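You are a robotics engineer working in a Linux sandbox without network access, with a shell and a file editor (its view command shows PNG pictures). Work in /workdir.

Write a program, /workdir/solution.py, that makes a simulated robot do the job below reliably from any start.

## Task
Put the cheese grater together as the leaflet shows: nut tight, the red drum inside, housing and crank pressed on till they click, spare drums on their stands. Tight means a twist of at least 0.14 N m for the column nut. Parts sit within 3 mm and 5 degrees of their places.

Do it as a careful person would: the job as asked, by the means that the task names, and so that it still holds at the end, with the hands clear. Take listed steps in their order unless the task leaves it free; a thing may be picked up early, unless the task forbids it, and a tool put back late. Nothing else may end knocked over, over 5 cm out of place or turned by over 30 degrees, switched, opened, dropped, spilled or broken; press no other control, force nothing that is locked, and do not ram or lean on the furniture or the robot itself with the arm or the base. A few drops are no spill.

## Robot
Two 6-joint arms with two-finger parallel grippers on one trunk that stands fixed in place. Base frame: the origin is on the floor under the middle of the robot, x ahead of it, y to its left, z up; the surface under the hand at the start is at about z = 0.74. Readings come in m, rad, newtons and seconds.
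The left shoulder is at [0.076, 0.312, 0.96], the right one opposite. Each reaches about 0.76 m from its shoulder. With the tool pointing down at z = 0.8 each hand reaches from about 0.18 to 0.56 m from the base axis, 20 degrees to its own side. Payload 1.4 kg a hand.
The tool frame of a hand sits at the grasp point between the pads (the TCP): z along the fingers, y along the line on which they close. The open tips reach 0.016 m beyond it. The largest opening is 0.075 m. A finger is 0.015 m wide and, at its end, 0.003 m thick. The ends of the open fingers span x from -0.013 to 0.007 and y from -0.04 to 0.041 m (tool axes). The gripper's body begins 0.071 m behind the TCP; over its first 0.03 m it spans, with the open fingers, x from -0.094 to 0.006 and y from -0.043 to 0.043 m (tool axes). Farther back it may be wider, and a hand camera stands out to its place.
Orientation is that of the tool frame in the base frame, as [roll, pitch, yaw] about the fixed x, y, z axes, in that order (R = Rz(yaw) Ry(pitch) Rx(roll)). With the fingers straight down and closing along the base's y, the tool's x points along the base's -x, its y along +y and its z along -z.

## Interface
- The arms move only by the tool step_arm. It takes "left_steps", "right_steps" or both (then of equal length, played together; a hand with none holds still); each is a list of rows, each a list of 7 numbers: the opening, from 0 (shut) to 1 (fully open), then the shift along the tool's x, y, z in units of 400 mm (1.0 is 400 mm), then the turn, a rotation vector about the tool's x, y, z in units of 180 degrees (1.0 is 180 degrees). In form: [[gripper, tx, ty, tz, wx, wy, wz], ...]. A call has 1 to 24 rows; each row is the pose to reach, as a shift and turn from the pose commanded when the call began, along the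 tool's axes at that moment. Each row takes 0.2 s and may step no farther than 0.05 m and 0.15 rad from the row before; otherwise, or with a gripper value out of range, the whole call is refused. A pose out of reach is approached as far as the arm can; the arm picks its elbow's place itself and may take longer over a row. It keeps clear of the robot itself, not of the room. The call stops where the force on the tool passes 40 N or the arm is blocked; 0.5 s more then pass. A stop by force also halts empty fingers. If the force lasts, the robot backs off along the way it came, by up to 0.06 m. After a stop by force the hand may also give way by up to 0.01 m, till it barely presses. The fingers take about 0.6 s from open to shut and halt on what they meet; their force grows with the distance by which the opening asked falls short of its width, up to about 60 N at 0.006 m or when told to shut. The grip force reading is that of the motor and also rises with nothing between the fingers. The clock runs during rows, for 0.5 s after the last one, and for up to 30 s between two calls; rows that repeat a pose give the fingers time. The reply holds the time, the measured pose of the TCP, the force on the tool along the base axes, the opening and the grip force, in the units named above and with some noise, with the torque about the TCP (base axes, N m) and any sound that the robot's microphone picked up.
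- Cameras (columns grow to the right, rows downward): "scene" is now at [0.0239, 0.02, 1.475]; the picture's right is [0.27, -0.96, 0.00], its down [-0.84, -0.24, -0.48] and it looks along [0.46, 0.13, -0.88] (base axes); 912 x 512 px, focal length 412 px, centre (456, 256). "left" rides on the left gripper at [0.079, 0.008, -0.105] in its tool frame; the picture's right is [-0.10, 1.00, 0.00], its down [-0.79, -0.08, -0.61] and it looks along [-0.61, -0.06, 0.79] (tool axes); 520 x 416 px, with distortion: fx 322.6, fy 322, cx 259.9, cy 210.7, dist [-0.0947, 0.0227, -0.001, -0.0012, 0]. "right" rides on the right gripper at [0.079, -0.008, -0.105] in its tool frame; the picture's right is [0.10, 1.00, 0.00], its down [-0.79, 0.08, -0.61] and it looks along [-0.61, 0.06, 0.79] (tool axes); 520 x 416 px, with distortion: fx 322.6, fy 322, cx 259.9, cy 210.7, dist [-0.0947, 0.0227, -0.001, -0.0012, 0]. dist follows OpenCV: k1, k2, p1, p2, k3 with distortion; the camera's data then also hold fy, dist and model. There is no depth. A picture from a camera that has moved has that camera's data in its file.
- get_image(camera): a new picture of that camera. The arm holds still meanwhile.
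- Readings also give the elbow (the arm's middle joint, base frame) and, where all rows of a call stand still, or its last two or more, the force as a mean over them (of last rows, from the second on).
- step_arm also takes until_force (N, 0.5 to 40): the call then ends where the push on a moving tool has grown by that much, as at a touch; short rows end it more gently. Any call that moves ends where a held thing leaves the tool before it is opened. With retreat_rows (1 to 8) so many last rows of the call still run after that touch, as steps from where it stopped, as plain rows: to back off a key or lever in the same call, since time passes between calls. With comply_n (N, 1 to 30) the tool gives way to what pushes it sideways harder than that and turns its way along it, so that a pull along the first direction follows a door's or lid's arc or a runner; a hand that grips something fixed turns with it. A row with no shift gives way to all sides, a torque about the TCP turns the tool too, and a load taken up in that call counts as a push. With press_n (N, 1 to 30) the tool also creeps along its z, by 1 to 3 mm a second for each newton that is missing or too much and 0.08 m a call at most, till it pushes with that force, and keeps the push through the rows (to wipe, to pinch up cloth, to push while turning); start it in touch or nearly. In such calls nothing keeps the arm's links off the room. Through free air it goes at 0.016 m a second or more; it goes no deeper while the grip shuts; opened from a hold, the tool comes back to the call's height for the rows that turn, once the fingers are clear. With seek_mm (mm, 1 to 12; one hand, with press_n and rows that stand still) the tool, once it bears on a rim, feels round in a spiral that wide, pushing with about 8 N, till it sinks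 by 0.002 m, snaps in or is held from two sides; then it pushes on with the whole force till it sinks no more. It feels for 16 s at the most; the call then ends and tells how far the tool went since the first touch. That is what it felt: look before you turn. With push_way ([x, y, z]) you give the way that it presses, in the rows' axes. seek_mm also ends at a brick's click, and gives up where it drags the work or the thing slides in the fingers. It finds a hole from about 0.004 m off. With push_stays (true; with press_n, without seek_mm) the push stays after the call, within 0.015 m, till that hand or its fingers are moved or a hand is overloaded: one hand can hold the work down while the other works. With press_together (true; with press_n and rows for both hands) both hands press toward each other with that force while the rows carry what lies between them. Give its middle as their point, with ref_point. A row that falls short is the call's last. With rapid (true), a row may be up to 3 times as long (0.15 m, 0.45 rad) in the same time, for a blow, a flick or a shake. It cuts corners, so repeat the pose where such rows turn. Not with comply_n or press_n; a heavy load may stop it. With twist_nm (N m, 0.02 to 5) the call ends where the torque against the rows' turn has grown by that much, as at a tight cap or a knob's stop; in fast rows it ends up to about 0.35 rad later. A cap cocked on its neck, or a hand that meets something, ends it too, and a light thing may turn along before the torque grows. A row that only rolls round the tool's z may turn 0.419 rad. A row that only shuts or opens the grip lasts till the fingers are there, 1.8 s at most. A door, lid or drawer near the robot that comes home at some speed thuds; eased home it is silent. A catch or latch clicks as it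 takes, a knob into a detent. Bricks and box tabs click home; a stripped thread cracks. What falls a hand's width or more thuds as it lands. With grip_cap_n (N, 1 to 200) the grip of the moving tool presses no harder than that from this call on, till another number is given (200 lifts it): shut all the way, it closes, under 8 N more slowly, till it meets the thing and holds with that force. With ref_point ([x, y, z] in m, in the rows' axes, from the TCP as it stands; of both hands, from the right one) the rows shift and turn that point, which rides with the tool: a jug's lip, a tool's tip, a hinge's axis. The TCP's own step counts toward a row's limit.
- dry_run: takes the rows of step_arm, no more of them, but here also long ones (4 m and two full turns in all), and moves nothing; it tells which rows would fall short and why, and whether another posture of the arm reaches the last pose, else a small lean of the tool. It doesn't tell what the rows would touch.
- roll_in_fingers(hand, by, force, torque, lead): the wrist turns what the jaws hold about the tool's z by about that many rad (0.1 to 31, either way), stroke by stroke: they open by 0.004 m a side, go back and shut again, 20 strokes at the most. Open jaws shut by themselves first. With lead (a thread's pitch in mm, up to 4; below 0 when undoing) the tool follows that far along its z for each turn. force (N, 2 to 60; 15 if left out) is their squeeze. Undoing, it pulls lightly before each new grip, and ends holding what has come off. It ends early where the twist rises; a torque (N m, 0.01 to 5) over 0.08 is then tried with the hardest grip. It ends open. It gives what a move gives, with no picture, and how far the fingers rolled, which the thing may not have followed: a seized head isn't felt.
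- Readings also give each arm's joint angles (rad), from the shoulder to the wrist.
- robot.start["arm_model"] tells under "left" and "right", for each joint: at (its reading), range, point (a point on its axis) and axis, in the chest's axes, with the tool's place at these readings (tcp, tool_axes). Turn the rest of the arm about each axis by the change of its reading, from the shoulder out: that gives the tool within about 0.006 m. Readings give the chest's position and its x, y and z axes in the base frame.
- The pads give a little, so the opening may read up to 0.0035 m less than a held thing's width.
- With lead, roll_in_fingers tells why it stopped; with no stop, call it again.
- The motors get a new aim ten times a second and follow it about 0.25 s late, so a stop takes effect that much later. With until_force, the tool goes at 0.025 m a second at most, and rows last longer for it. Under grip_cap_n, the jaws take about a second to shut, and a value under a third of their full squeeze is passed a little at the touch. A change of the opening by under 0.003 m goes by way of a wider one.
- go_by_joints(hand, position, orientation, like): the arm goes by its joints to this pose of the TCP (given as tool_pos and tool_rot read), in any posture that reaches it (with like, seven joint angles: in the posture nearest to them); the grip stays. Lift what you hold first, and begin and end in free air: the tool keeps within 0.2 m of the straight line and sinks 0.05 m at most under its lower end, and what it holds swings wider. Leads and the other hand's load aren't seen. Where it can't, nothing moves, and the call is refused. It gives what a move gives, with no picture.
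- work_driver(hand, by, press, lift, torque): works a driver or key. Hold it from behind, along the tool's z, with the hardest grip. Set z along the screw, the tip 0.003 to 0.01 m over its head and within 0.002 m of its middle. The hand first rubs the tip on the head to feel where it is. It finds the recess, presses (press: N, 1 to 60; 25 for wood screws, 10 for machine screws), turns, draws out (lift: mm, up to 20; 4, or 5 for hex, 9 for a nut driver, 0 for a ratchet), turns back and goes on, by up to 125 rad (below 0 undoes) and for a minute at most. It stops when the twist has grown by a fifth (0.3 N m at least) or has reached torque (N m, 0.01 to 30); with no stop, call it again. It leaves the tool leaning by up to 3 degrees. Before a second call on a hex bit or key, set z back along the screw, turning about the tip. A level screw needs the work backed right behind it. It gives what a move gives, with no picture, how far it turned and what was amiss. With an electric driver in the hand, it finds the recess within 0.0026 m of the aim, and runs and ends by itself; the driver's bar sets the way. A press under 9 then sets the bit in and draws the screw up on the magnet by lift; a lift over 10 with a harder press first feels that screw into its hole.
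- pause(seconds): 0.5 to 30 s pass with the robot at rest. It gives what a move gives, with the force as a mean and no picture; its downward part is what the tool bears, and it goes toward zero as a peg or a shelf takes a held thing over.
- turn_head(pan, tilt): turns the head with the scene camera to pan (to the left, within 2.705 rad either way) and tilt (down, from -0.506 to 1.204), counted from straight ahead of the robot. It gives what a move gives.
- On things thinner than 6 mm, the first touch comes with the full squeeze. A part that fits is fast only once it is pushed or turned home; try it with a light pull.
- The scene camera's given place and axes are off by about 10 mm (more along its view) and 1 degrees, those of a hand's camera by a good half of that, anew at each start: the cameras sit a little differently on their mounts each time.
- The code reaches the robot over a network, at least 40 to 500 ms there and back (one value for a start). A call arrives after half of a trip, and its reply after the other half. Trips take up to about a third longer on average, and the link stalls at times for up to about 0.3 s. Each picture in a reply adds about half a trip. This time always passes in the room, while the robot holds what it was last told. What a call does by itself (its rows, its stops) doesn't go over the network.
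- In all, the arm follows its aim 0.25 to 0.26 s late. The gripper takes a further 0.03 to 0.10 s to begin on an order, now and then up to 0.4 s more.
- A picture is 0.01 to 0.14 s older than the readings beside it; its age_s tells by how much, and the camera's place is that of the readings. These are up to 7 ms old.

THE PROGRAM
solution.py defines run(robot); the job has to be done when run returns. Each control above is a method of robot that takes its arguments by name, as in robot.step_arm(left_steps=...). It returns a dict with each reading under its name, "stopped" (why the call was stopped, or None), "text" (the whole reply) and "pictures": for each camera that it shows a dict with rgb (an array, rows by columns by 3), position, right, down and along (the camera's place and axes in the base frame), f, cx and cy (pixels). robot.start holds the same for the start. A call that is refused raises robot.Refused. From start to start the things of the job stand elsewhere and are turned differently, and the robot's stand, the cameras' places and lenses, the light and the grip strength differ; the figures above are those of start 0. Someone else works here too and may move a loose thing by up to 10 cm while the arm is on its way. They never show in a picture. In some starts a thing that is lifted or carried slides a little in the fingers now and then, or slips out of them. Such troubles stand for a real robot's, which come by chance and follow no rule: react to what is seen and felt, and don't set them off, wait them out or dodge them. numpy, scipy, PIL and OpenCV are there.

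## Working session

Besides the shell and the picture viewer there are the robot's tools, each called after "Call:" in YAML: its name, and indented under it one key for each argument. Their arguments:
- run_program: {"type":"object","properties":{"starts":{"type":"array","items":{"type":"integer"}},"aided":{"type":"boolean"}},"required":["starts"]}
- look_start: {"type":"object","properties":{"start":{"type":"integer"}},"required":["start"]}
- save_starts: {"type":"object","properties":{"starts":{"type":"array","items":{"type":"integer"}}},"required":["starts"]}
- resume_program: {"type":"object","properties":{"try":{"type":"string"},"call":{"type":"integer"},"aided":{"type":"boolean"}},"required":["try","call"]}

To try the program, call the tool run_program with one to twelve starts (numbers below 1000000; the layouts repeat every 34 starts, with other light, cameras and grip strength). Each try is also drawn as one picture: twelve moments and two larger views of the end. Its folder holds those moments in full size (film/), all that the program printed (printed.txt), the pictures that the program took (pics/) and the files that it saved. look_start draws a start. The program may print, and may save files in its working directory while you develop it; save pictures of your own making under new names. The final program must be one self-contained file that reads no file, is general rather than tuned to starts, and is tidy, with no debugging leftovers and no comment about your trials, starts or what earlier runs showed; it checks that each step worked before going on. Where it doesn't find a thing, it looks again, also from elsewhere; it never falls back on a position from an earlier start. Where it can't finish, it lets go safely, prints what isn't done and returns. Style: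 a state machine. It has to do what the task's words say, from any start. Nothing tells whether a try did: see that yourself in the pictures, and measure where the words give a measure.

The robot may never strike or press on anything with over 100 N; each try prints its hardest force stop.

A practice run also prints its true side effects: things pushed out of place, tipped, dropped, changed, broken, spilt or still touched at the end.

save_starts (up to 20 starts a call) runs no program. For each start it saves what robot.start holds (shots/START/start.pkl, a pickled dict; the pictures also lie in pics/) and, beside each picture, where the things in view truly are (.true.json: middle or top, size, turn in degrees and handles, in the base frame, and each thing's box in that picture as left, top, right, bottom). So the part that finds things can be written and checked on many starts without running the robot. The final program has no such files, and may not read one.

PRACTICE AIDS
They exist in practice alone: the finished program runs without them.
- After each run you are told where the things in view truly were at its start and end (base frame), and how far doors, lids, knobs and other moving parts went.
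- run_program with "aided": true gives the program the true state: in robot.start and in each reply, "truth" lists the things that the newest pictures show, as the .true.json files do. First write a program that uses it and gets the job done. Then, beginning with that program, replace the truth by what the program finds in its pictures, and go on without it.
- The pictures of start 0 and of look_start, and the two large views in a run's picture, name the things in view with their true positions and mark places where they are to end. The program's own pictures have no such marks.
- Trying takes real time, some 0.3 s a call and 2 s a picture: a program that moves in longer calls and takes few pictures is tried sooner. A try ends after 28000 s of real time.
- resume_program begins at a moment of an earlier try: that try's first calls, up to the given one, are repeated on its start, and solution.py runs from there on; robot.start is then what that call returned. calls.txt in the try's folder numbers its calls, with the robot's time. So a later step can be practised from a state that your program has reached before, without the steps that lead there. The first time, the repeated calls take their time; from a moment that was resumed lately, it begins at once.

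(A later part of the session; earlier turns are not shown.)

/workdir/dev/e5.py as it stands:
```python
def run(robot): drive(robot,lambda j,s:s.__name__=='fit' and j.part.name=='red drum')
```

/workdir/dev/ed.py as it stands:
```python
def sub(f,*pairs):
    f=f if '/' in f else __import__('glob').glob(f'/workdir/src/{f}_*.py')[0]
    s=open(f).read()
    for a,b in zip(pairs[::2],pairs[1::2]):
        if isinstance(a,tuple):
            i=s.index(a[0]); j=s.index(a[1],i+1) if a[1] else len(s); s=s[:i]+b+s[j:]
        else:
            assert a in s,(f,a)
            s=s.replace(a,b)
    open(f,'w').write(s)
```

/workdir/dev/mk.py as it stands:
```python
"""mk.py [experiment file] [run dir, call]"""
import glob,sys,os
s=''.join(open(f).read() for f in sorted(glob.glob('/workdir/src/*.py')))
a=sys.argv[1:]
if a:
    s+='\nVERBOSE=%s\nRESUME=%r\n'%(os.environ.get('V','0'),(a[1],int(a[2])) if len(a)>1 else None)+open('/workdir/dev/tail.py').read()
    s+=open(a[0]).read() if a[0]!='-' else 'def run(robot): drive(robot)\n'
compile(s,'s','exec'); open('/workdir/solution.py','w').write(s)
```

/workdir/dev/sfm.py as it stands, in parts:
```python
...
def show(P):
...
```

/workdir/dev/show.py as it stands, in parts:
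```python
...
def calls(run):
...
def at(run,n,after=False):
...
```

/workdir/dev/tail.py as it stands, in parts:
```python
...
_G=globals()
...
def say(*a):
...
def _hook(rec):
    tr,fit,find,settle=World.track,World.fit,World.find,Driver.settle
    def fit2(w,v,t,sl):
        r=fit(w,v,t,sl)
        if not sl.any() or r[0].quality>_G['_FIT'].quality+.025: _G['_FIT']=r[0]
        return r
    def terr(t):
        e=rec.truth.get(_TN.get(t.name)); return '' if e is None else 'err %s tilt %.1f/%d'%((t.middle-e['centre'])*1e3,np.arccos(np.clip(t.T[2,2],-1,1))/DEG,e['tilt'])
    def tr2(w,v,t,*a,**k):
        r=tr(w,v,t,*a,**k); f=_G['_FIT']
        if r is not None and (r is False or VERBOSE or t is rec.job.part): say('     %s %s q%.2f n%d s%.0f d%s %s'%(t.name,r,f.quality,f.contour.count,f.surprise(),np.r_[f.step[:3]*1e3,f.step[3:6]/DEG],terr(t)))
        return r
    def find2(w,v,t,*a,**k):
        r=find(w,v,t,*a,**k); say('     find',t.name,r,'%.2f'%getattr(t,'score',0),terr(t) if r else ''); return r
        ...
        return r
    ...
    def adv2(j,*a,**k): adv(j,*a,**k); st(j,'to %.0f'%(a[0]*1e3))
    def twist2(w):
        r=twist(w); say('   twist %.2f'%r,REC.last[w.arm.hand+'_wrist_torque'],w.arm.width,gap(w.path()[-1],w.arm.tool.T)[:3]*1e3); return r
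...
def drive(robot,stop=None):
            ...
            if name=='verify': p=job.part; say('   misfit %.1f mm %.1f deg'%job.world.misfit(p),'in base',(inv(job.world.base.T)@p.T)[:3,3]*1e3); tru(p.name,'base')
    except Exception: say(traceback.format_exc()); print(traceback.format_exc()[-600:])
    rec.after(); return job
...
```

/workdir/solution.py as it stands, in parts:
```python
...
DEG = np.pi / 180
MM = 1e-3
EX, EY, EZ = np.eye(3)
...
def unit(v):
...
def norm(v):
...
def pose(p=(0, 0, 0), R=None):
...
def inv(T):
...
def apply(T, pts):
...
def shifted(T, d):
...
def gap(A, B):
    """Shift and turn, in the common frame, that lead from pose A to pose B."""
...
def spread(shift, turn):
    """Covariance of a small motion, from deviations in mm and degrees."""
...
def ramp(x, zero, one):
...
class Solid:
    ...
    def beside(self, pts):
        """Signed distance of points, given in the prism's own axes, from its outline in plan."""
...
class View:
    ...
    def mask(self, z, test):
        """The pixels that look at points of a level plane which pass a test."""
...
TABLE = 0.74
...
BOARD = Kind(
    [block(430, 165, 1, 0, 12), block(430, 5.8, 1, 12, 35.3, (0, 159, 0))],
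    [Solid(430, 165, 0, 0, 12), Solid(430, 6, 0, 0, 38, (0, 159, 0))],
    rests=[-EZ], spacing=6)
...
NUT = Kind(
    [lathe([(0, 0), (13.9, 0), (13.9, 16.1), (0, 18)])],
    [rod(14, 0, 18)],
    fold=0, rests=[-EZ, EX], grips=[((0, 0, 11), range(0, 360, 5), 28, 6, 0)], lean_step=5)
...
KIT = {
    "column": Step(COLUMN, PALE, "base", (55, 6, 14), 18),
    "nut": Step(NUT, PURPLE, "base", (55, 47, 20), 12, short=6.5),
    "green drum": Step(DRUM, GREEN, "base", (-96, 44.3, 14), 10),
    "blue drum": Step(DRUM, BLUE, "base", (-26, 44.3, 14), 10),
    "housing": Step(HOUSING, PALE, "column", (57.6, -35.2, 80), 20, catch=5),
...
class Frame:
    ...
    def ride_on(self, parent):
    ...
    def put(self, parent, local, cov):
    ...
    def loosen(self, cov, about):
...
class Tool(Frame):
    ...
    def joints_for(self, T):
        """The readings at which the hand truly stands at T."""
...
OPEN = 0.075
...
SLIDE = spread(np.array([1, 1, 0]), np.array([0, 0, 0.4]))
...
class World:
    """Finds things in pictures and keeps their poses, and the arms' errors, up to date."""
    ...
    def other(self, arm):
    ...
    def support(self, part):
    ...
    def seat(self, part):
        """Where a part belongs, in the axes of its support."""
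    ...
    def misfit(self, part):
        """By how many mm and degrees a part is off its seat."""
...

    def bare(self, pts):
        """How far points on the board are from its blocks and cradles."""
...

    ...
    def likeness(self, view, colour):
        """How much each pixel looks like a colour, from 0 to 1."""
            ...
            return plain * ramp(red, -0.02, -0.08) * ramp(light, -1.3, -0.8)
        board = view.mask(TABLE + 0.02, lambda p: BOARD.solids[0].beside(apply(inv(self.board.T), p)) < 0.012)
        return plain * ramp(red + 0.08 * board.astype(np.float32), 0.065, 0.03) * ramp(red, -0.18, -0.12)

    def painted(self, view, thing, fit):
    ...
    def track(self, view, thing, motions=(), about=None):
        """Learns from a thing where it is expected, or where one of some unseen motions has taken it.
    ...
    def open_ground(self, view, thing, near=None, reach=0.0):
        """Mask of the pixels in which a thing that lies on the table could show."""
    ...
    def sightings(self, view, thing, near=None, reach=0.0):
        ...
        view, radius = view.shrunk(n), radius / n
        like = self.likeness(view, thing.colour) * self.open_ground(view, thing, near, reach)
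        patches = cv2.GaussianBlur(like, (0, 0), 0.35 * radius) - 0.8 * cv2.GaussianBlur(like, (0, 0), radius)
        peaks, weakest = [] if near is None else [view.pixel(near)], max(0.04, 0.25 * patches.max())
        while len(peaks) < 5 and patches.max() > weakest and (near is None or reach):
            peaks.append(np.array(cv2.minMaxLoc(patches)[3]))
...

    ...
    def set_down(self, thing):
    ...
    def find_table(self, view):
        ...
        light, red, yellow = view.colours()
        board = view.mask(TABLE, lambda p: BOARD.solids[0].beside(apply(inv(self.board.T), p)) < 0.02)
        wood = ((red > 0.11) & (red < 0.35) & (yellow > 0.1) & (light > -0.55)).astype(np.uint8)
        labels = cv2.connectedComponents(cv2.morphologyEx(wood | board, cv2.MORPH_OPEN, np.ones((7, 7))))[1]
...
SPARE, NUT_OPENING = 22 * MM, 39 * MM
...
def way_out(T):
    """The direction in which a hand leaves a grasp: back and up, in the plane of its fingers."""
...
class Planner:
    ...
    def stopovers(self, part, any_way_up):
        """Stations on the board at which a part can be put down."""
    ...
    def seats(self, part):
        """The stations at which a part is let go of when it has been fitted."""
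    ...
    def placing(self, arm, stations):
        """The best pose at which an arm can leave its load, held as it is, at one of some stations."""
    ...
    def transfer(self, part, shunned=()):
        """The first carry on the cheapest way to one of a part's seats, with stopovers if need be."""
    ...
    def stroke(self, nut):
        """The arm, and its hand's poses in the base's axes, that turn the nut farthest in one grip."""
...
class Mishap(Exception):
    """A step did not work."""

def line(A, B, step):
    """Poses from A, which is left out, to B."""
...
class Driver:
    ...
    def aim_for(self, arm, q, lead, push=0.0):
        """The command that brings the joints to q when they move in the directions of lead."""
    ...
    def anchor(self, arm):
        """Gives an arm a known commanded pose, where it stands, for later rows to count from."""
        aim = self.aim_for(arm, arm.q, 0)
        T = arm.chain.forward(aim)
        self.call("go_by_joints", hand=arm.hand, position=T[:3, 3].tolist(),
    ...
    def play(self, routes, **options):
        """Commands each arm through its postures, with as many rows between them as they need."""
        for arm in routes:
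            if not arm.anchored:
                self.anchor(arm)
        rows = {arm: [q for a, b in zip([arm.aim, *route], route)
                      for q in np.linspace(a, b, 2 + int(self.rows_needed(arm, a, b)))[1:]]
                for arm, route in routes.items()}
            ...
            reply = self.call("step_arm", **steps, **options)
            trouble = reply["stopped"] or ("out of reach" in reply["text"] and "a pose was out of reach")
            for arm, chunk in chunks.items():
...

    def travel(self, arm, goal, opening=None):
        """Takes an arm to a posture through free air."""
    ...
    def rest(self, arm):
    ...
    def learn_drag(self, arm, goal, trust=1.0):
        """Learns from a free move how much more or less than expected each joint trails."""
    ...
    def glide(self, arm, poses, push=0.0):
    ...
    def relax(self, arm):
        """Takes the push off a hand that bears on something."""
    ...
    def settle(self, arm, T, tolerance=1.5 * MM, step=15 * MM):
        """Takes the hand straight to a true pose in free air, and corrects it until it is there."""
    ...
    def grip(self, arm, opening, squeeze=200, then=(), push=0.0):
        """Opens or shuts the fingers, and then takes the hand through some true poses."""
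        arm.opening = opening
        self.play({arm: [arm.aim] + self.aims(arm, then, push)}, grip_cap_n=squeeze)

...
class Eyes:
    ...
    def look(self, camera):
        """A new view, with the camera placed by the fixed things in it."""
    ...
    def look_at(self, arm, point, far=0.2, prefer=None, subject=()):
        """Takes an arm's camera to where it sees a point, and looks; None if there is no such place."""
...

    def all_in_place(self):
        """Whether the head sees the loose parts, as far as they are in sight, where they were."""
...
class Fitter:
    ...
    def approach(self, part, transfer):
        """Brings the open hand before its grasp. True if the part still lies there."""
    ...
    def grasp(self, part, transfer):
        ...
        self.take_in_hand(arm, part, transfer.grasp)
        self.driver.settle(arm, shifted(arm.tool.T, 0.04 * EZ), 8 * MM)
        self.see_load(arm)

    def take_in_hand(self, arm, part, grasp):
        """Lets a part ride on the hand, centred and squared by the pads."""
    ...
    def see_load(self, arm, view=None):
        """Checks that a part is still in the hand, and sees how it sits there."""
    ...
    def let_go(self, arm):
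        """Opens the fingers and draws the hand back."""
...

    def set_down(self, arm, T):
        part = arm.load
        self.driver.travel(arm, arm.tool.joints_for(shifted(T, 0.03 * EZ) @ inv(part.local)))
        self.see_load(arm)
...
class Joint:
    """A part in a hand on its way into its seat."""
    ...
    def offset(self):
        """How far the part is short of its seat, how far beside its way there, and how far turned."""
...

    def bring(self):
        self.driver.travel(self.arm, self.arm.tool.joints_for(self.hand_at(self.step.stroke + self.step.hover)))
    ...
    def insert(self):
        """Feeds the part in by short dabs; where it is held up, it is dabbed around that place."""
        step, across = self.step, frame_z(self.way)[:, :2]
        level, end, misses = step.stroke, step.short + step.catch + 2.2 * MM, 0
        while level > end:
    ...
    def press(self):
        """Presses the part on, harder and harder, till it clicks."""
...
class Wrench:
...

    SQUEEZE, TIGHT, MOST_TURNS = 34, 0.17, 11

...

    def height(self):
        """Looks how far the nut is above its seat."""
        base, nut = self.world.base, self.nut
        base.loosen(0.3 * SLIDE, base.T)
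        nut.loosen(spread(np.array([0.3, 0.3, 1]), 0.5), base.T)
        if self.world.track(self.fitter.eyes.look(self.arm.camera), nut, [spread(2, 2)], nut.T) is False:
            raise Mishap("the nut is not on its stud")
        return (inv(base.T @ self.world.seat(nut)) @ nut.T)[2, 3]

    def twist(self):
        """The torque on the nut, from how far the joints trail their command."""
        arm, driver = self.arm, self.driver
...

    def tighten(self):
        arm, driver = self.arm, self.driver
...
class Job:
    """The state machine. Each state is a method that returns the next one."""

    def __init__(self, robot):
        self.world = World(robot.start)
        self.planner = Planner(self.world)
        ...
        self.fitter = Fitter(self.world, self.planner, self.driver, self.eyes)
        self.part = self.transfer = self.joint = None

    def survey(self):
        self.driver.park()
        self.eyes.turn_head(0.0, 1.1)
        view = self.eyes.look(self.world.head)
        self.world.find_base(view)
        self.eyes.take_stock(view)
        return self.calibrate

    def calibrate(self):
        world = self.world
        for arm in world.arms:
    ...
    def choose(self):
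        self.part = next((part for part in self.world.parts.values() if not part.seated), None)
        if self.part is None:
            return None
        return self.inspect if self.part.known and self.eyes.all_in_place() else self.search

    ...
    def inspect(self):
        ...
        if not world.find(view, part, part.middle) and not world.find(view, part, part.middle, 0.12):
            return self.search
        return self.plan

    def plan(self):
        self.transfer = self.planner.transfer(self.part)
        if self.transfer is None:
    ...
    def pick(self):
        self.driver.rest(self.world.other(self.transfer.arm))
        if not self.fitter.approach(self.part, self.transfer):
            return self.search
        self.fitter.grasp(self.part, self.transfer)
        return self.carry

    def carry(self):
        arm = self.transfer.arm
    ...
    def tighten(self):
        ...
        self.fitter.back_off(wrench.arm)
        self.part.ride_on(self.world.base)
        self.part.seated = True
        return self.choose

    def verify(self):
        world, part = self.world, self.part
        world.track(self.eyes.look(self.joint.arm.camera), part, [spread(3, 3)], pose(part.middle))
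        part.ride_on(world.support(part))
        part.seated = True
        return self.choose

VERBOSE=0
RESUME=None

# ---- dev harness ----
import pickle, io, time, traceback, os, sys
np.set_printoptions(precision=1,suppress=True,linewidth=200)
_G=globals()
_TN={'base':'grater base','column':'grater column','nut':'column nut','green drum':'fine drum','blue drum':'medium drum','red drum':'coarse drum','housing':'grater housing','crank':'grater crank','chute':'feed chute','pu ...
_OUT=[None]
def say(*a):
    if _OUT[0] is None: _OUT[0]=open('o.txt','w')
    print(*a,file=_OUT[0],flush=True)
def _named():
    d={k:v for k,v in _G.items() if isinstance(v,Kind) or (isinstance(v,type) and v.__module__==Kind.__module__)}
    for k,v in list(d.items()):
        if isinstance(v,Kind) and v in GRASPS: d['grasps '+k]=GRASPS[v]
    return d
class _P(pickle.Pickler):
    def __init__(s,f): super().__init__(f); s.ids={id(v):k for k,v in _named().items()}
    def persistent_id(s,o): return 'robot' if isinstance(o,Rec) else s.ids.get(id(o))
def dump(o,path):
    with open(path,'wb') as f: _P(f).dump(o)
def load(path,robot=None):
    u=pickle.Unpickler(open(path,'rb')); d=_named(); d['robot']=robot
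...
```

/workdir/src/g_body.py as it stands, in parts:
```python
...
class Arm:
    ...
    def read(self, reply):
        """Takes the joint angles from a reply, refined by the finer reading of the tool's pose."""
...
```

```bash
cd /workdir; for s in 4 12; do echo "## $s"; grep -E 'twist|height' runs/017_start$s/o.txt | tail -14 | cut -c1-100; done; echo; grep -E 'twist|height|truth base' runs/017_start29/o.txt | tail -42|cut -c1-100;  grep NOTE runs/017_start29/o.txt; grep -E '> to' runs/017_start29/o.txt | cut -c1-110 | head -40; grep -E 'find' runs/017_start12/o.txt | head -20
```

```text
## 4
   twist 0.08 [-0.05, -0.18, 0.07] 0.0268 [-1.3 -2.2 -1.1]
   height 5.5
   twist 0.10 [0.02, -0.24, 0.06] 0.027 [-1.5 -1.5 -1.1]
   twist 0.05 [0.15, 0.28, 0.05] 0.0268 [-1.4 -2.  -0.6]
   twist 0.08 [-0.04, -0.22, 0.11] 0.027 [-1.2 -1.5 -0.5]
   height 4.7
   twist 0.06 [0.01, -0.17, 0.05] 0.027 [-1.1 -2.  -0.2]
   twist 0.06 [0.02, -0.25, 0.06] 0.027 [-1.  -1.9 -0.7]
   twist 0.10 [-0.03, -0.23, 0.06] 0.027 [-1.  -1.9  0.1]
   height 3.8
   twist 0.05 [0.02, 0.08, 0.05] 0.0268 [-1.3 -3.  -0.7]
   twist 0.05 [0.11, 0.13, 0.07] 0.027 [-0.6 -2.7 -0.6]
   twist 0.41 [-0.02, -0.09, 0.39] 0.027 [-1.6 -2.9 -0.8]
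   height 2.8
## 12
   twist 0.11 [-0.15, -0.05, 0.06] 0.027 [ 0.9  0.9 -2. ]
   height 3.4
   twist 0.16 [-0.22, 0.21, 0.08] 0.0268 [1.9 0.8 0.7]
   twist 0.06 [-0.04, 0.16, 0.08] 0.027 [1.8 1.5 1. ]
   twist 0.05 [0.02, -0.12, 0.1] 0.0271 [2.8 2.4 1.8]
   height 2.7
   twist 0.12 [-0.23, 0.29, 0.1] 0.0268 [1.7 1.6 2.1]
   twist 0.13 [-0.02, -0.05, 0.09] 0.0271 [2.1 0.6 1. ]
   twist 0.08 [-0.16, 0.13, 0.07] 0.0268 [ 1.7  1.3 -0.5]
   height 1.9
   twist 0.16 [-0.2, 0.27, 0.09] 0.027 [ 0.8  1.  -2.3]
   twist 0.09 [0.12, -0.13, 0.08] 0.0269 [1.7 0.6 0.7]
   twist 0.40 [-0.07, 0.12, 0.26] 0.027 [ 0.7  1.2 -0.5]
   height 0.8

   twist 0.05 [-0.14, 0.05, 0.06] 0.0274 [-1.2  1.6 -0.8]
   twist 0.07 [-0.22, -0.05, 0.08] 0.0274 [-0.6  2.5 -0.9]
   twist 0.19 [0.05, 0.32, 0.11] 0.027 [-1.5  2.1  0.1]
   twist 0.09 [-0.1, -0.07, 0.06] 0.027 [-0.4  2.4  0.5]
   twist 0.16 [-0.16, -0.02, 0.08] 0.0274 [-1.1  1.3 -0.8]
   twist 0.07 [-0.08, 0.07, 0.07] 0.027 [-1.1  2.5 -0.1]
   twist 0.09 [-0.08, -0.05, 0.07] 0.027 [-1.1  2.7  1.1]
   twist 0.02 [-0.05, 0.01, 0.07] 0.027 [-0.4  2.4  1.1]
   twist 0.19 [-0.03, -0.01, 0.06] 0.027 [-1.3  1.8 -0.3]
   twist 0.03 [-0.03, 0.23, 0.08] 0.027 [-1.   1.7 -0. ]
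   height 2.2
   truth base [0.549, 0.011, 0.768] -91.0 0
   twist 0.03 [-0.05, -0.11, 0.05] 0.027 [-1.1  1.8  0.9]
   twist 0.18 [-0.17, 0.04, 0.09] 0.027 [-1.3  1.2  0.2]
   twist 0.16 [-0.03, -0.02, 0.08] 0.027 [-1.7  1.4  0.7]
   twist 0.06 [-0.17, -0.08, 0.07] 0.027 [-1.9  1.8  0.2]
   twist -0.02 [-0.14, 0.13, 0.09] 0.027 [-2.   2.1 -1.2]
   twist 0.22 [-0.08, -0.11, 0.06] 0.027 [-1.2  2.1  0.5]
   twist -0.06 [-0.03, -0.13, 0.11] 0.027 [-0.4  3.8 -0.5]
   twist 0.15 [-0.05, -0.18, 0.07] 0.027 [-1.4  2.4  1. ]
   twist -0.02 [-0.09, -0.01, 0.01] 0.027 [-1.3  2.8 -0. ]
   twist 0.00 [-0.06, 0.18, 0.07] 0.027 [-1.6  2.7  0.9]
   twist 0.11 [-0.13, -0.1, 0.06] 0.0266 [-0.3  2.8  1.2]
   twist -0.01 [-0.03, 0.05, 0.04] 0.027 [-1.5  2.6 -0.4]
   height 1.4
   truth base [0.548, 0.01, 0.768] -91.0 0
   twist 0.07 [0.03, 0.13, 0.09] 0.027 [-0.3  2.7 -0.3]
   twist 0.15 [0.01, 0.09, 0.07] 0.0266 [-2.   1.5  0.6]
   twist 0.06 [-0.06, 0.13, 0.09] 0.0274 [-0.8  2.  -2.1]
   twist 0.07 [-0.16, -0.21, 0.07] 0.027 [-1.   1.7 -1.1]
   twist 0.17 [-0.09, -0.16, 0.11] 0.027 [-1.5  2.8 -0.7]
   twist 0.19 [-0.16, -0.07, 0.06] 0.027 [-1.4  2.1  0.8]
   twist 0.02 [-0.1, 0.13, 0.09] 0.027 [-1.2  3.  -0.4]
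   twist 0.14 [-0.05, -0.18, 0.03] 0.027 [-1.2  2.5  0.7]
   twist 0.06 [-0.05, -0.13, 0.1] 0.027 [-1.8  3.   1.5]
   twist 0.01 [-0.08, -0.03, 0.1] 0.027 [-2.3  2.   0.1]
   twist 0.13 [-0.08, -0.09, 0.12] 0.0266 [-1.8  2.5  1.1]
   twist 0.38 [0.07, -0.01, 0.32] 0.027 [-1.9  2.3 -0. ]
   height 0.4
   truth base [0.548, 0.01, 0.768] -92.0 0
   twist 0.25 [0.0, 0.23, 0.42] 0.0274 [-0.   4.2 -2.2]
   twist 0.18 [0.01, -0.05, 0.25] 0.027 [1.7 5.2 1.6]
  #262 NOTE None ["right hand out of reach, approached as far as the arm can: row 1 (row 1: the arm can't take that pose from this posture; short by 0.0 m and 0.052 rad)"]
   > to 6 #42 h 5.7 [-0.5  0.9  5.7] [-0.1  0.2 -0. ] F [-0.9, -1.0, 0.5] M [0.01, 0.07, 0.01] w 0.0335
   > to -4 #43 h -0.0 [ 0.7 -0.3 -0. ] [-0.  -0.1 -0.1] F [1.8, 2.1, 4.0] M [-0.09, 0.13, -0.02] w 0.0335
   > to 3 #62 h 10.0 [ 0.4  0.4 10. ] [ 0.3 -0.4  0.2] F [-1.2, -1.2, 1.9] M [-0.04, 0.07, 0.03] w 0.0266
   > to 3 #64 h 10.0 [ 0.6  1.  10. ] [ 0.3 -0.2  0.1] F [-0.6, -0.6, 2.6] M [-0.08, 0.08, 0.03] w 0.0266
   > to 3 #69 h 10.5 [ 1.3  0.9 10.5] [ 0.3 -0.5  0.1] F [-2.8, -1.2, 2.3] M [-0.08, 0.09, -0.01] w 0.0266
   > to 3 #73 h 5.8 [-0.7  0.6  5.8] [ 0.4  0.1 -0.2] F [-0.8, -0.8, 3.0] M [-0.07, 0.35, -0.02] w 0.0266
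     find base True 1.01 
     find leaflet True 1.34 
     find red drum True 1.07 err [ 4.6  1.2 -5. ] tilt 91.4/90
     find green drum True 0.83 err [115.  568.4 -34.2] tilt 92.1/0
     find blue drum True 1.00 err [ 5.1  0.7 -8. ] tilt 3.4/0
     find pusher True 1.26 err [ 2.8 -1.4  0.6] tilt 1.4/0
     find cup True 1.22 err [ 4.3 -1.5 -0.2] tilt 1.8/0
     find nut True 1.37 err [ 2.4 -3.1 -0.6] tilt 0.4/0
     find crank True 1.27 err [ 1.2 -3.4  0.3] tilt 90.0/90
     find housing True 1.22 err [ 3.6 -3.7 -1.9] tilt 0.3/0
     find column True 1.24 err [ 4.8 -5.9 -4.4] tilt 1.1/0
     find chute True 1.03 err [ 1.3 -4.1  3.8] tilt 3.8/0
     find column True 1.00 err [-4.1 -5.6 -0.7] tilt 0.4/0
     find nut True 1.35 err [-2.3 -4.7  1.2] tilt 0.6/0
```

```bash
cd /workdir; python3 dev/show.py 017_start12 5; cat > /tmp/a.py <<'E'
exec(open('/workdir/dev/show.py').read())
L=calls('017_start29')
for n in (259,260,261,262): print(n,L[n][3].get('right_joint angles'))
print(L[262][3]['text'][-600:])
W,v,T=at('017_start12',5,True); print(W.table)
E
python3 /tmp/a.py
```

```text
259 [0.342, 0.894, 0.0, 1.571, -0.216, 1.112, -0.37]
260 [0.264, 1.066, 0.0, 1.134, 0.374, 0.764, -0.883]
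261 [0.344, 0.888, 0.0, 1.571, -0.223, 1.115, -0.37]
262 [0.34, 0.888, 0.0, 1.571, -0.23, 1.114, -0.374]
[-3.075, 0.988, -2.165]
right_ft_force: [0.3, -0.5, 0.8]
right_wrist_torque: [-0.01, -0.02, 0.01]
right_grip_width: 0.0389
right_gripper_force: 0.1
right_joint angles: [0.34, 0.888, 0.0, 1.571, -0.23, 1.114, -0.374]
right_elbow: [0.2718, -0.225, 1.126]
right hand out of reach, approached as far as the arm can: row 1 (row 1: the arm can't take that pose from this posture; short by 0.0 m and 0.052 rad)
right joints allow a turn about the tool's z of: [2.443, -1.571]
chest position: [0.0002, 0.0001, 0.9598]
chest axes: [[1.0, 0.0, 0.0], [0.0, 1.0, 0.0], [0.0, 0.0, 1.0]]
head pan, tilt: [0.0, 1.1]
[[ 0.2 -0.5]
 [ 1.   0.9]]
```

View /workdir/v/a.png

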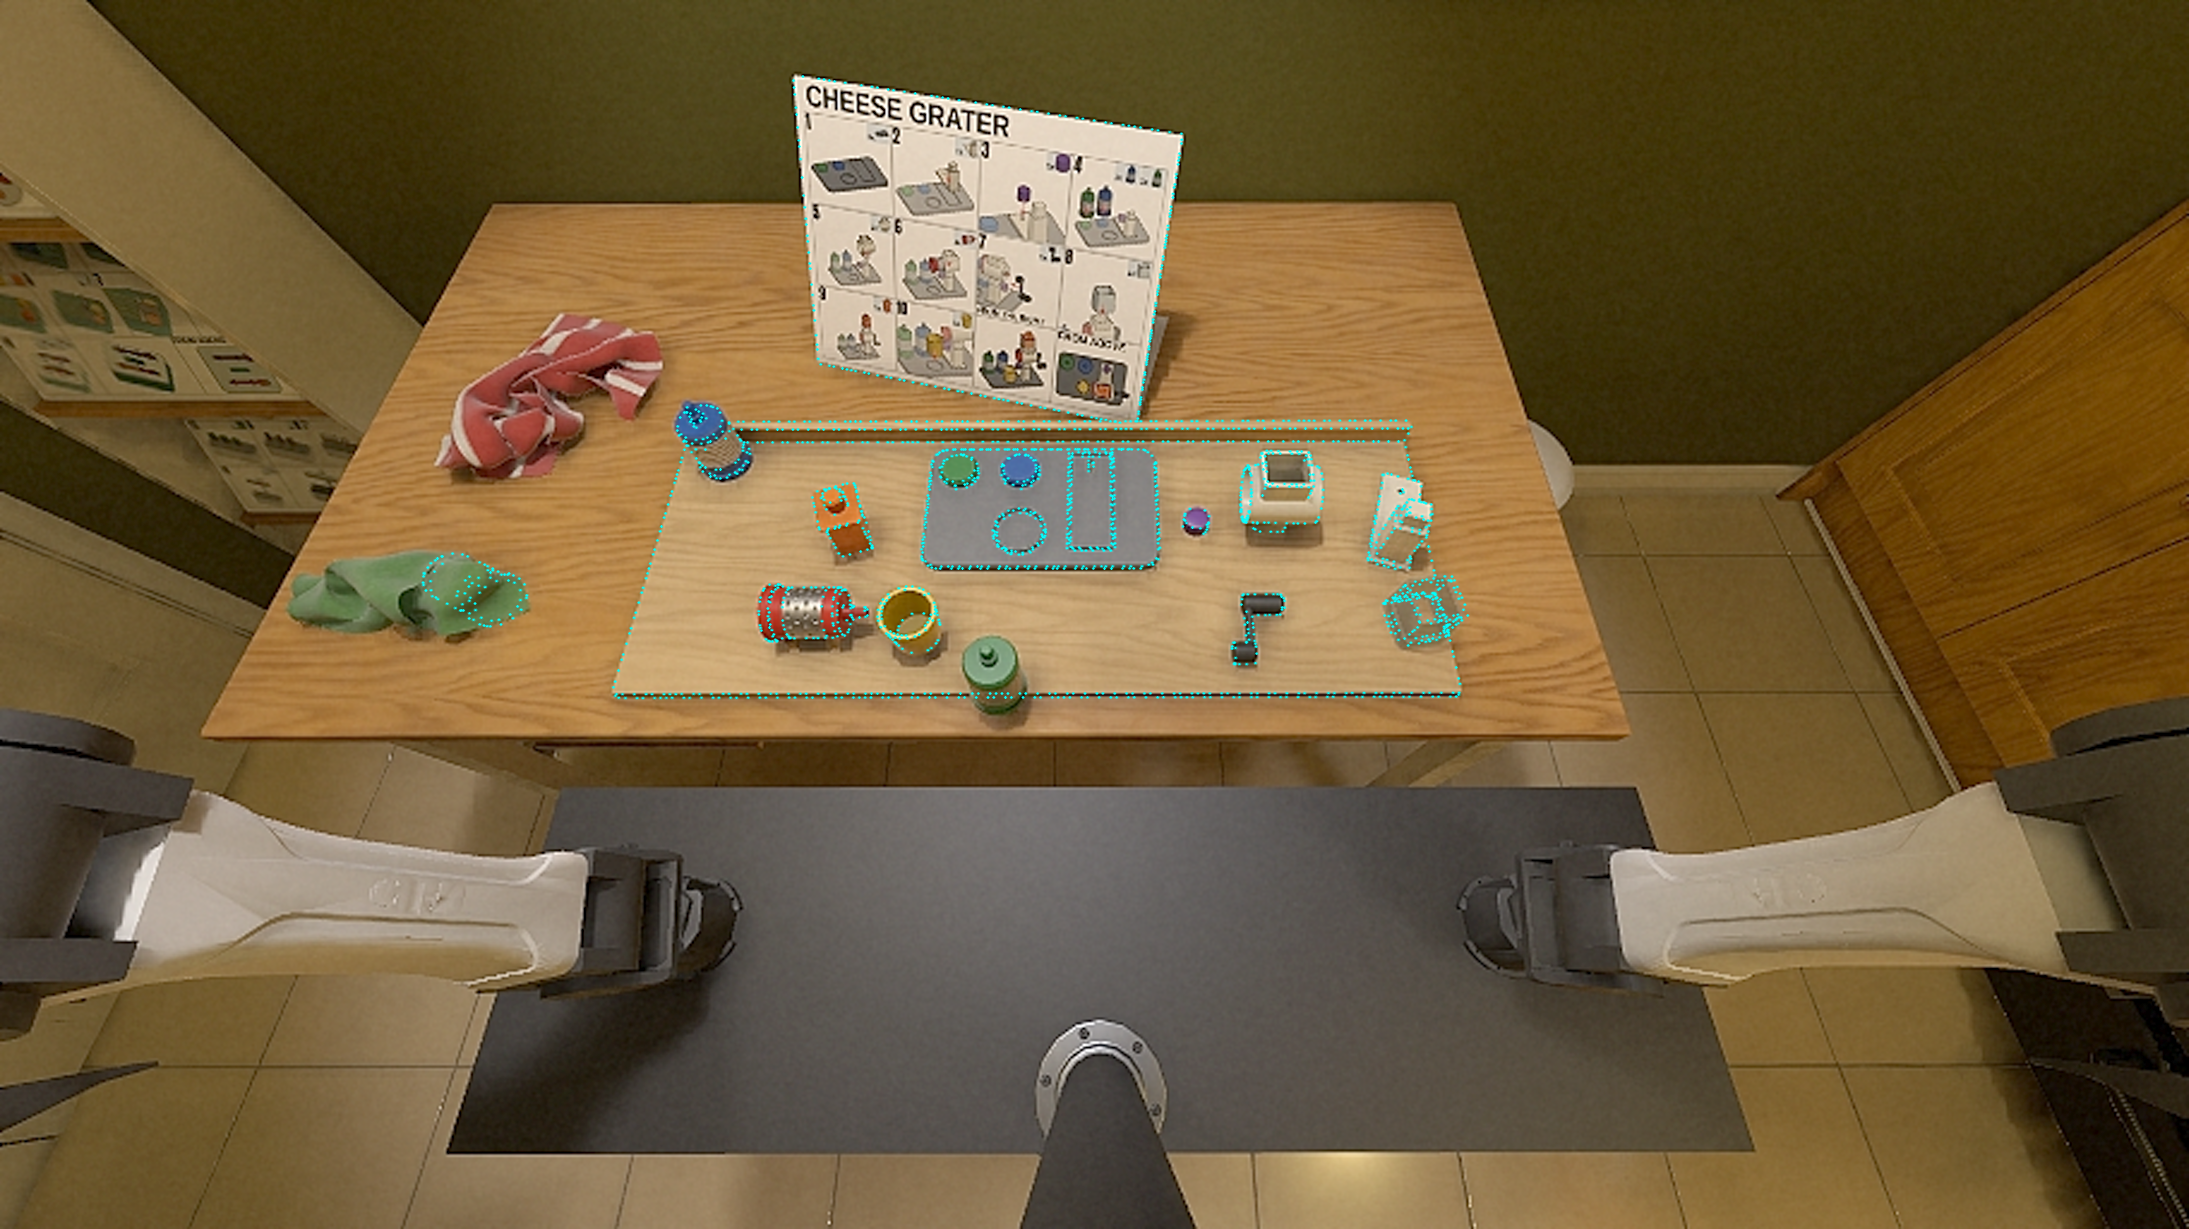

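```bash
cd /workdir; grep -rhao 'out of reach[^"]\{0,260\}' runs/*/printed.txt runs/*/o.txt runs/*/calls.txt 2>/dev/null | sort | uniq -c | sort -rn | head -5; for f in runs/00*/log.pkl; do strings -n 20 $f | grep -a 'out of reach' | cut -c1-330; done | sort | uniq | head
```

```text
      2 out of reach
      1 out of reach, approached as far as the arm can: row 1 (row 1: the arm can't take that pose from this posture; short by 0.0 m and 0.052 rad)bash: strings: command not found
bash: strings: command not found
bash: strings: command not found
bash: strings: command not found
bash: strings: command not found
bash: strings: command not found
```

```bash
cd /workdir; grep -rhao 'hand out of reach[ -~]\{0,400\}' runs/00*/ 2>/dev/null | sort | uniq | head -8
```

```text
hand out of reach, approached as far as the arm can
hand out of reach, approached as far as the arm can: row 1 (row 1: joint 6 at its end (1 is at the shoulder); short by 0.006 m and 0.122 rad)
hand out of reach, approached as far as the arm can: row 1 (row 1: the arm would meet the robot's body; short by 0.005 m and 0.14 rad)
hand out of reach, approached as far as the arm can: row 1 (row 1: the arm would meet the robot's body; short by 0.007 m and 0.105 rad)
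hand out of reach, approached as far as the arm can: row 1 (row 1: the arm would meet the robot's body; short by 0.007 m and 0.14 rad)
hand out of reach, approached as far as the arm can: row 1 (row 1: the arm would meet the robot's body; short by 0.036 m and 0.035 rad)
hand out of reach, approached as far as the arm can: row 5 (row 5: joint 6 at its end (1 is at the shoulder); short by 0.036 m and 0.122 rad)
```

```bash
cd /workdir; cat > /tmp/p.py <<'E'
exec(open('dev/ed.py').read())
sub('j',('            trouble = reply','    def travel'),'''            short = "out of reach" in reply["text"]
            for arm, chunk in chunks.items():
                arm.aim, arm.anchored = chunk[-1], not (short or reply["stopped"])
            if reply["stopped"]:
                raise (Slip if "left the tool" in reply["stopped"] else Mishap)(reply["stopped"])
            if short and (first + 24 < count or any(norm(arm.aim - arm.q) > 0.2 for arm in chunks)):
                raise Mishap("a pose was out of reach")

''','''def line(A, B, step):''','''class Slip(Mishap):
    """A call ended because what the fingers held did not follow them."""


def line(A, B, step):''',
'''        arm.opening = opening
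        self.play({arm: [arm.aim] +''','''        self.anchor(arm)
        arm.opening = opening
        self.play({arm: [arm.aim] +''',
'''            if not arm.anchored:
                self.anchor(arm)
''','''            self.anchor(arm)
''','''        if not arm.anchored:
            self.anchor(arm)
''','''        self.anchor(arm)
''','''        aim = self.aim_for(arm, arm.q, 0)
''','''        if arm.anchored:
            return
        aim = self.aim_for(arm, arm.q, 0)
''')
sub('h','''        like = self.likeness(view, thing.colour) * self.open_ground(view, thing, near, reach)
''','''        like = self.likeness(view, thing.colour) * self.open_ground(view, thing, near, reach)
        if thing.name in KIT and near is None:
            like = like * (0.4 + 0.6 * self.over_board(view, 0.08))
''','''        board = view.mask(TABLE + 0.02, lambda p: BOARD.solids[0].beside(apply(inv(self.board.T), p)) < 0.012)
        return plain * ramp(red + 0.08 * board.astype(np.float32), 0.065, 0.03) * ramp(red, -0.18, -0.12)
''','''        return plain * ramp(red + 0.08 * self.over_board(view, 0.012), 0.065, 0.03) * ramp(red, -0.18, -0.12)

    def over_board(self, view, margin):
        back = inv(self.board.T)
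        return view.mask(TABLE + 0.02, lambda p: BOARD.solids[0].beside(apply(back, p)) < margin).astype(np.float32)
''','''        board = view.mask(TABLE, lambda p: BOARD.solids[0].beside(apply(inv(self.board.T), p)) < 0.02)
''','''        board = self.over_board(view, 0.02).astype(np.uint8)
''')
sub('l',('        self.driver.settle(arm, shifted(arm.tool.T, 0.04 * EZ), 8 * MM)','    def take_in_hand'),'''
    def lift(self, arm):
        self.driver.glide(arm, line(arm.tool.T, shifted(arm.tool.T, 0.04 * EZ), 12 * MM))
        self.see_load(arm)

''',('    def set_down(self, arm, T):','        self.driver.travel(arm, arm.tool.joints_for(shifted(T, 0.03'),'''    def set_down(self, arm, station=None):
        """Puts a part down on the board, at a station if it can be left there, or else wherever it can."""
        part, planner = arm.load, self.planner
        T = planner.placing(arm, [station]) if station else None
        for any_way_up in (False, True):
            T = planner.placing(arm, planner.stopovers(part, any_way_up)) if T is None else T
        if T is None:
            raise Mishap(f"there is no place to put the {part.name} down")
''',
'''    def bring(self):''','''    def engaged(self):
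        height, aside, turn = self.offset()
        return height < self.step.stroke - 2 * MM and aside < 5 * MM and turn < 10 * DEG

    def withdraw(self):
        self.driver.relax(self.arm)
        way = (self.offset()[0] - self.step.stroke - self.step.hover) * self.way
        self.driver.glide(self.arm, line(self.arm.tool.T, shifted(self.arm.tool.T, way), 5 * MM))

    def bring(self):''',
'level, end, misses = step.stroke, step.short','level, end, misses = min(step.stroke, self.offset()[0] + 3 * MM), step.short',
('    def height(self):','    def twist'),'''    def height(self):
        """Looks how far the nut is above its seat."""
        world, base, nut = self.world, self.world.base, self.nut
        base.loosen(0.3 * SLIDE, base.T)
        nut.put(base, shifted(world.seat(nut), 3 * MM * EZ), spread(np.array([0.3, 0.3, 4]), 0.3))
        if not world.track(self.fitter.eyes.look(self.arm.camera), nut):
            nut.ride_on(None)
            raise Mishap("the nut is not seen on its stud")
        return nut.local[2, 3] - world.seat(nut)[2, 3]

''',('    def tighten(self):',None),'''    def stroke(self, rows=None):
        """Grips, turns, opens and turns back. Gives the torque at the end of the turn."""
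        arm, driver, path = self.arm, self.driver, self.path()[:rows]
        try:
            driver.grip(arm, 0.0, self.SQUEEZE, path[1:], -1.0 * EZ)
            twist = self.twist()
        except Slip:
            twist = self.TIGHT
        driver.grip(arm, NUT_OPENING, then=path[-2::-1])
        driver.learn_drag(arm, arm.tool.joints_for(path[0]), 0.5)
        return twist

    def tighten(self):
        arm, driver, half = self.arm, self.driver, len(self.path()) // 2
        driver.rest(self.world.other(arm))
        T = self.path()[half]
        driver.travel(arm, arm.tool.joints_for(shifted(T, 0.035 * way_out(T))), NUT_OPENING)
        height = self.height()
        driver.settle(arm, self.path()[half], 2 * MM)
        driver.glide(arm, self.path()[half::-1])
        per_turn = 2 * np.pi / norm(gap(self.poses[0], self.poses[-1])[3:])
        for count in range(1, int(self.MOST_TURNS * per_turn)):
            firm = self.stroke() >= self.TIGHT
            if firm or count % int(per_turn) == 0:
                height = self.height()
            if firm and height < 1.5 * MM and np.median([self.stroke(5) for _ in range(3)]) >= self.TIGHT:
                return
        raise Mishap(f"the nut does not get tight and stands {height / MM:.0f} mm above its seat")
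''','34, 0.17, 11','34, 0.22, 10')
sub('m',('        self.part = self.transfer','    def survey'),'''        self.part = self.transfer = self.joint = None
        self.mishaps, self.shunned, self.clicked = 0, [], set()

    def step(self, state):
        try:
            return state()
        except Mishap as mishap:
            print(f"{state.__name__}: {mishap}")
            self.mishaps += 1
            return self.recover if self.mishaps <= self.MOST_MISHAPS else None

''','''next one."""
''','''next one."""

    MOST_MISHAPS = 4
''',
'''        if self.part is None:
            return None
''','''        self.mishaps, self.shunned = 0, []
        if self.part is None:
            return None
''','self.planner.transfer(self.part)','self.planner.transfer(self.part, self.shunned)',
'''            return self.search
        return self.plan''','''            raise Mishap(f"the {part.name} is not where it was")
        return self.plan''',
'''        if not self.fitter.approach(self.part, self.transfer):
            return self.search
        self.fitter.grasp(self.part, self.transfer)
''','''        if not self.fitter.approach(self.part, self.transfer):
            raise Mishap(f"the {self.part.name} is not where it was")
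        self.shunned.append((self.transfer.arm, self.transfer.family))
        self.fitter.grasp(self.part, self.transfer)
''',
('    def carry(self):','    def tighten'),'''    def aim_joint(self, arm):
        goal = self.planner.placing(arm, self.planner.seats(self.part))
        self.joint = None if goal is None else Joint(self.fitter, arm, goal)
        return self.joint

    def carry(self):
        arm, target = self.transfer.arm, self.transfer.target
        if target.seat and self.aim_joint(arm) and self.joint.engaged():
            return self.fit
        self.fitter.lift(arm)
        if target.seat and self.aim_joint(arm):
            self.joint.bring()
            return self.fit
        self.fitter.set_down(arm, None if target.seat else target)
        return self.inspect

    def fit(self):
        self.driver.told = ""
        self.joint.insert()
        if self.joint.step.catch:
            self.joint.press()
            self.clicked.add(self.part)
        self.fitter.let_go(self.joint.arm)
        return self.tighten if self.part.kind is NUT else self.verify

''',('    def verify(self):',None),'''    def verify(self):
        world, part, arm = self.world, self.part, self.transfer.arm
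        self.joint, seen = None, False
        for attempt in range(3):
            view = self.eyes.look_again(arm, part) if attempt else self.eyes.look(arm.camera)
            if view is not None and world.track(view, part, [spread(3, 3), spread(8, 8)], pose(part.middle)):
                seen, (shift, turn) = True, world.misfit(part)
                if shift < 2.6 and turn < 4 and (part in self.clicked or not KIT[part.name].catch):
                    world.fix(part)
                    return self.choose
        if not seen:
            raise Mishap(f"the {part.name} is not seen at its place")
        self.mishaps += 1
        return self.plan

    def recover(self):
        """Frees the hands: a part that is still held is put down."""
        joint, self.joint = self.joint, None
        for arm in self.world.arms:
            if arm.load is not None:
                self.driver.grip(arm, 0.0)
            if arm.load is not None and arm.width > 12 * MM:
                if joint and joint.offset()[0] < joint.step.stroke + joint.step.hover and joint.offset()[1] < 0.02:
                    joint.withdraw()
                self.fitter.set_down(arm)
                return self.inspect
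            if arm.opening < OPEN:
                self.fitter.let_go(arm)
        return self.verify if joint and joint.engaged() else self.search
'''
)
sub('h','''    def bare(self, pts):''','''    def fix(self, part):
        part.ride_on(self.support(part))
        part.seated = True

    def bare(self, pts):''')
sub('m','''        self.part.ride_on(self.world.base)
        self.part.seated = True
''','''        self.world.fix(self.part)
''')
sub('k','''    def all_in_place(self):''','''    def look_again(self, arm, part):
        """Looks at a part from another side than the arm's camera is on."""
        last = unit(part.middle - arm.camera.T[:3, 3])
        return self.look_at(arm, part.middle, 0.2, lambda sight: 6 * np.abs(sight @ last - 0.5), [part, self.world.support(part)])

    def all_in_place(self):''')
sub('dev/tail.py',"    World.track,World.fit","    _G['print']=lambda *a: say('PRINT',*a)\n    World.track,World.fit","; print(traceback.format_exc()[-600:])","")
E
python3 /tmp/p.py; python3 dev/mk.py dev/e5.py; python3 -m pyflakes solution.py 2>&1 | head
cat > dev/sum.sh <<'E'
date; for r in $(ls -d /workdir/runs/* | tail -${1:-4}); do echo "#### $r"; grep -E 'plan [lr]|misfit|NOTE|PRINT|Error|== .* (search|choose)' $r/o.txt | cut -c1-${3:-150} | tail -${2:-40}; done
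E
```

```text
python3.13: No module named pyflakes
```

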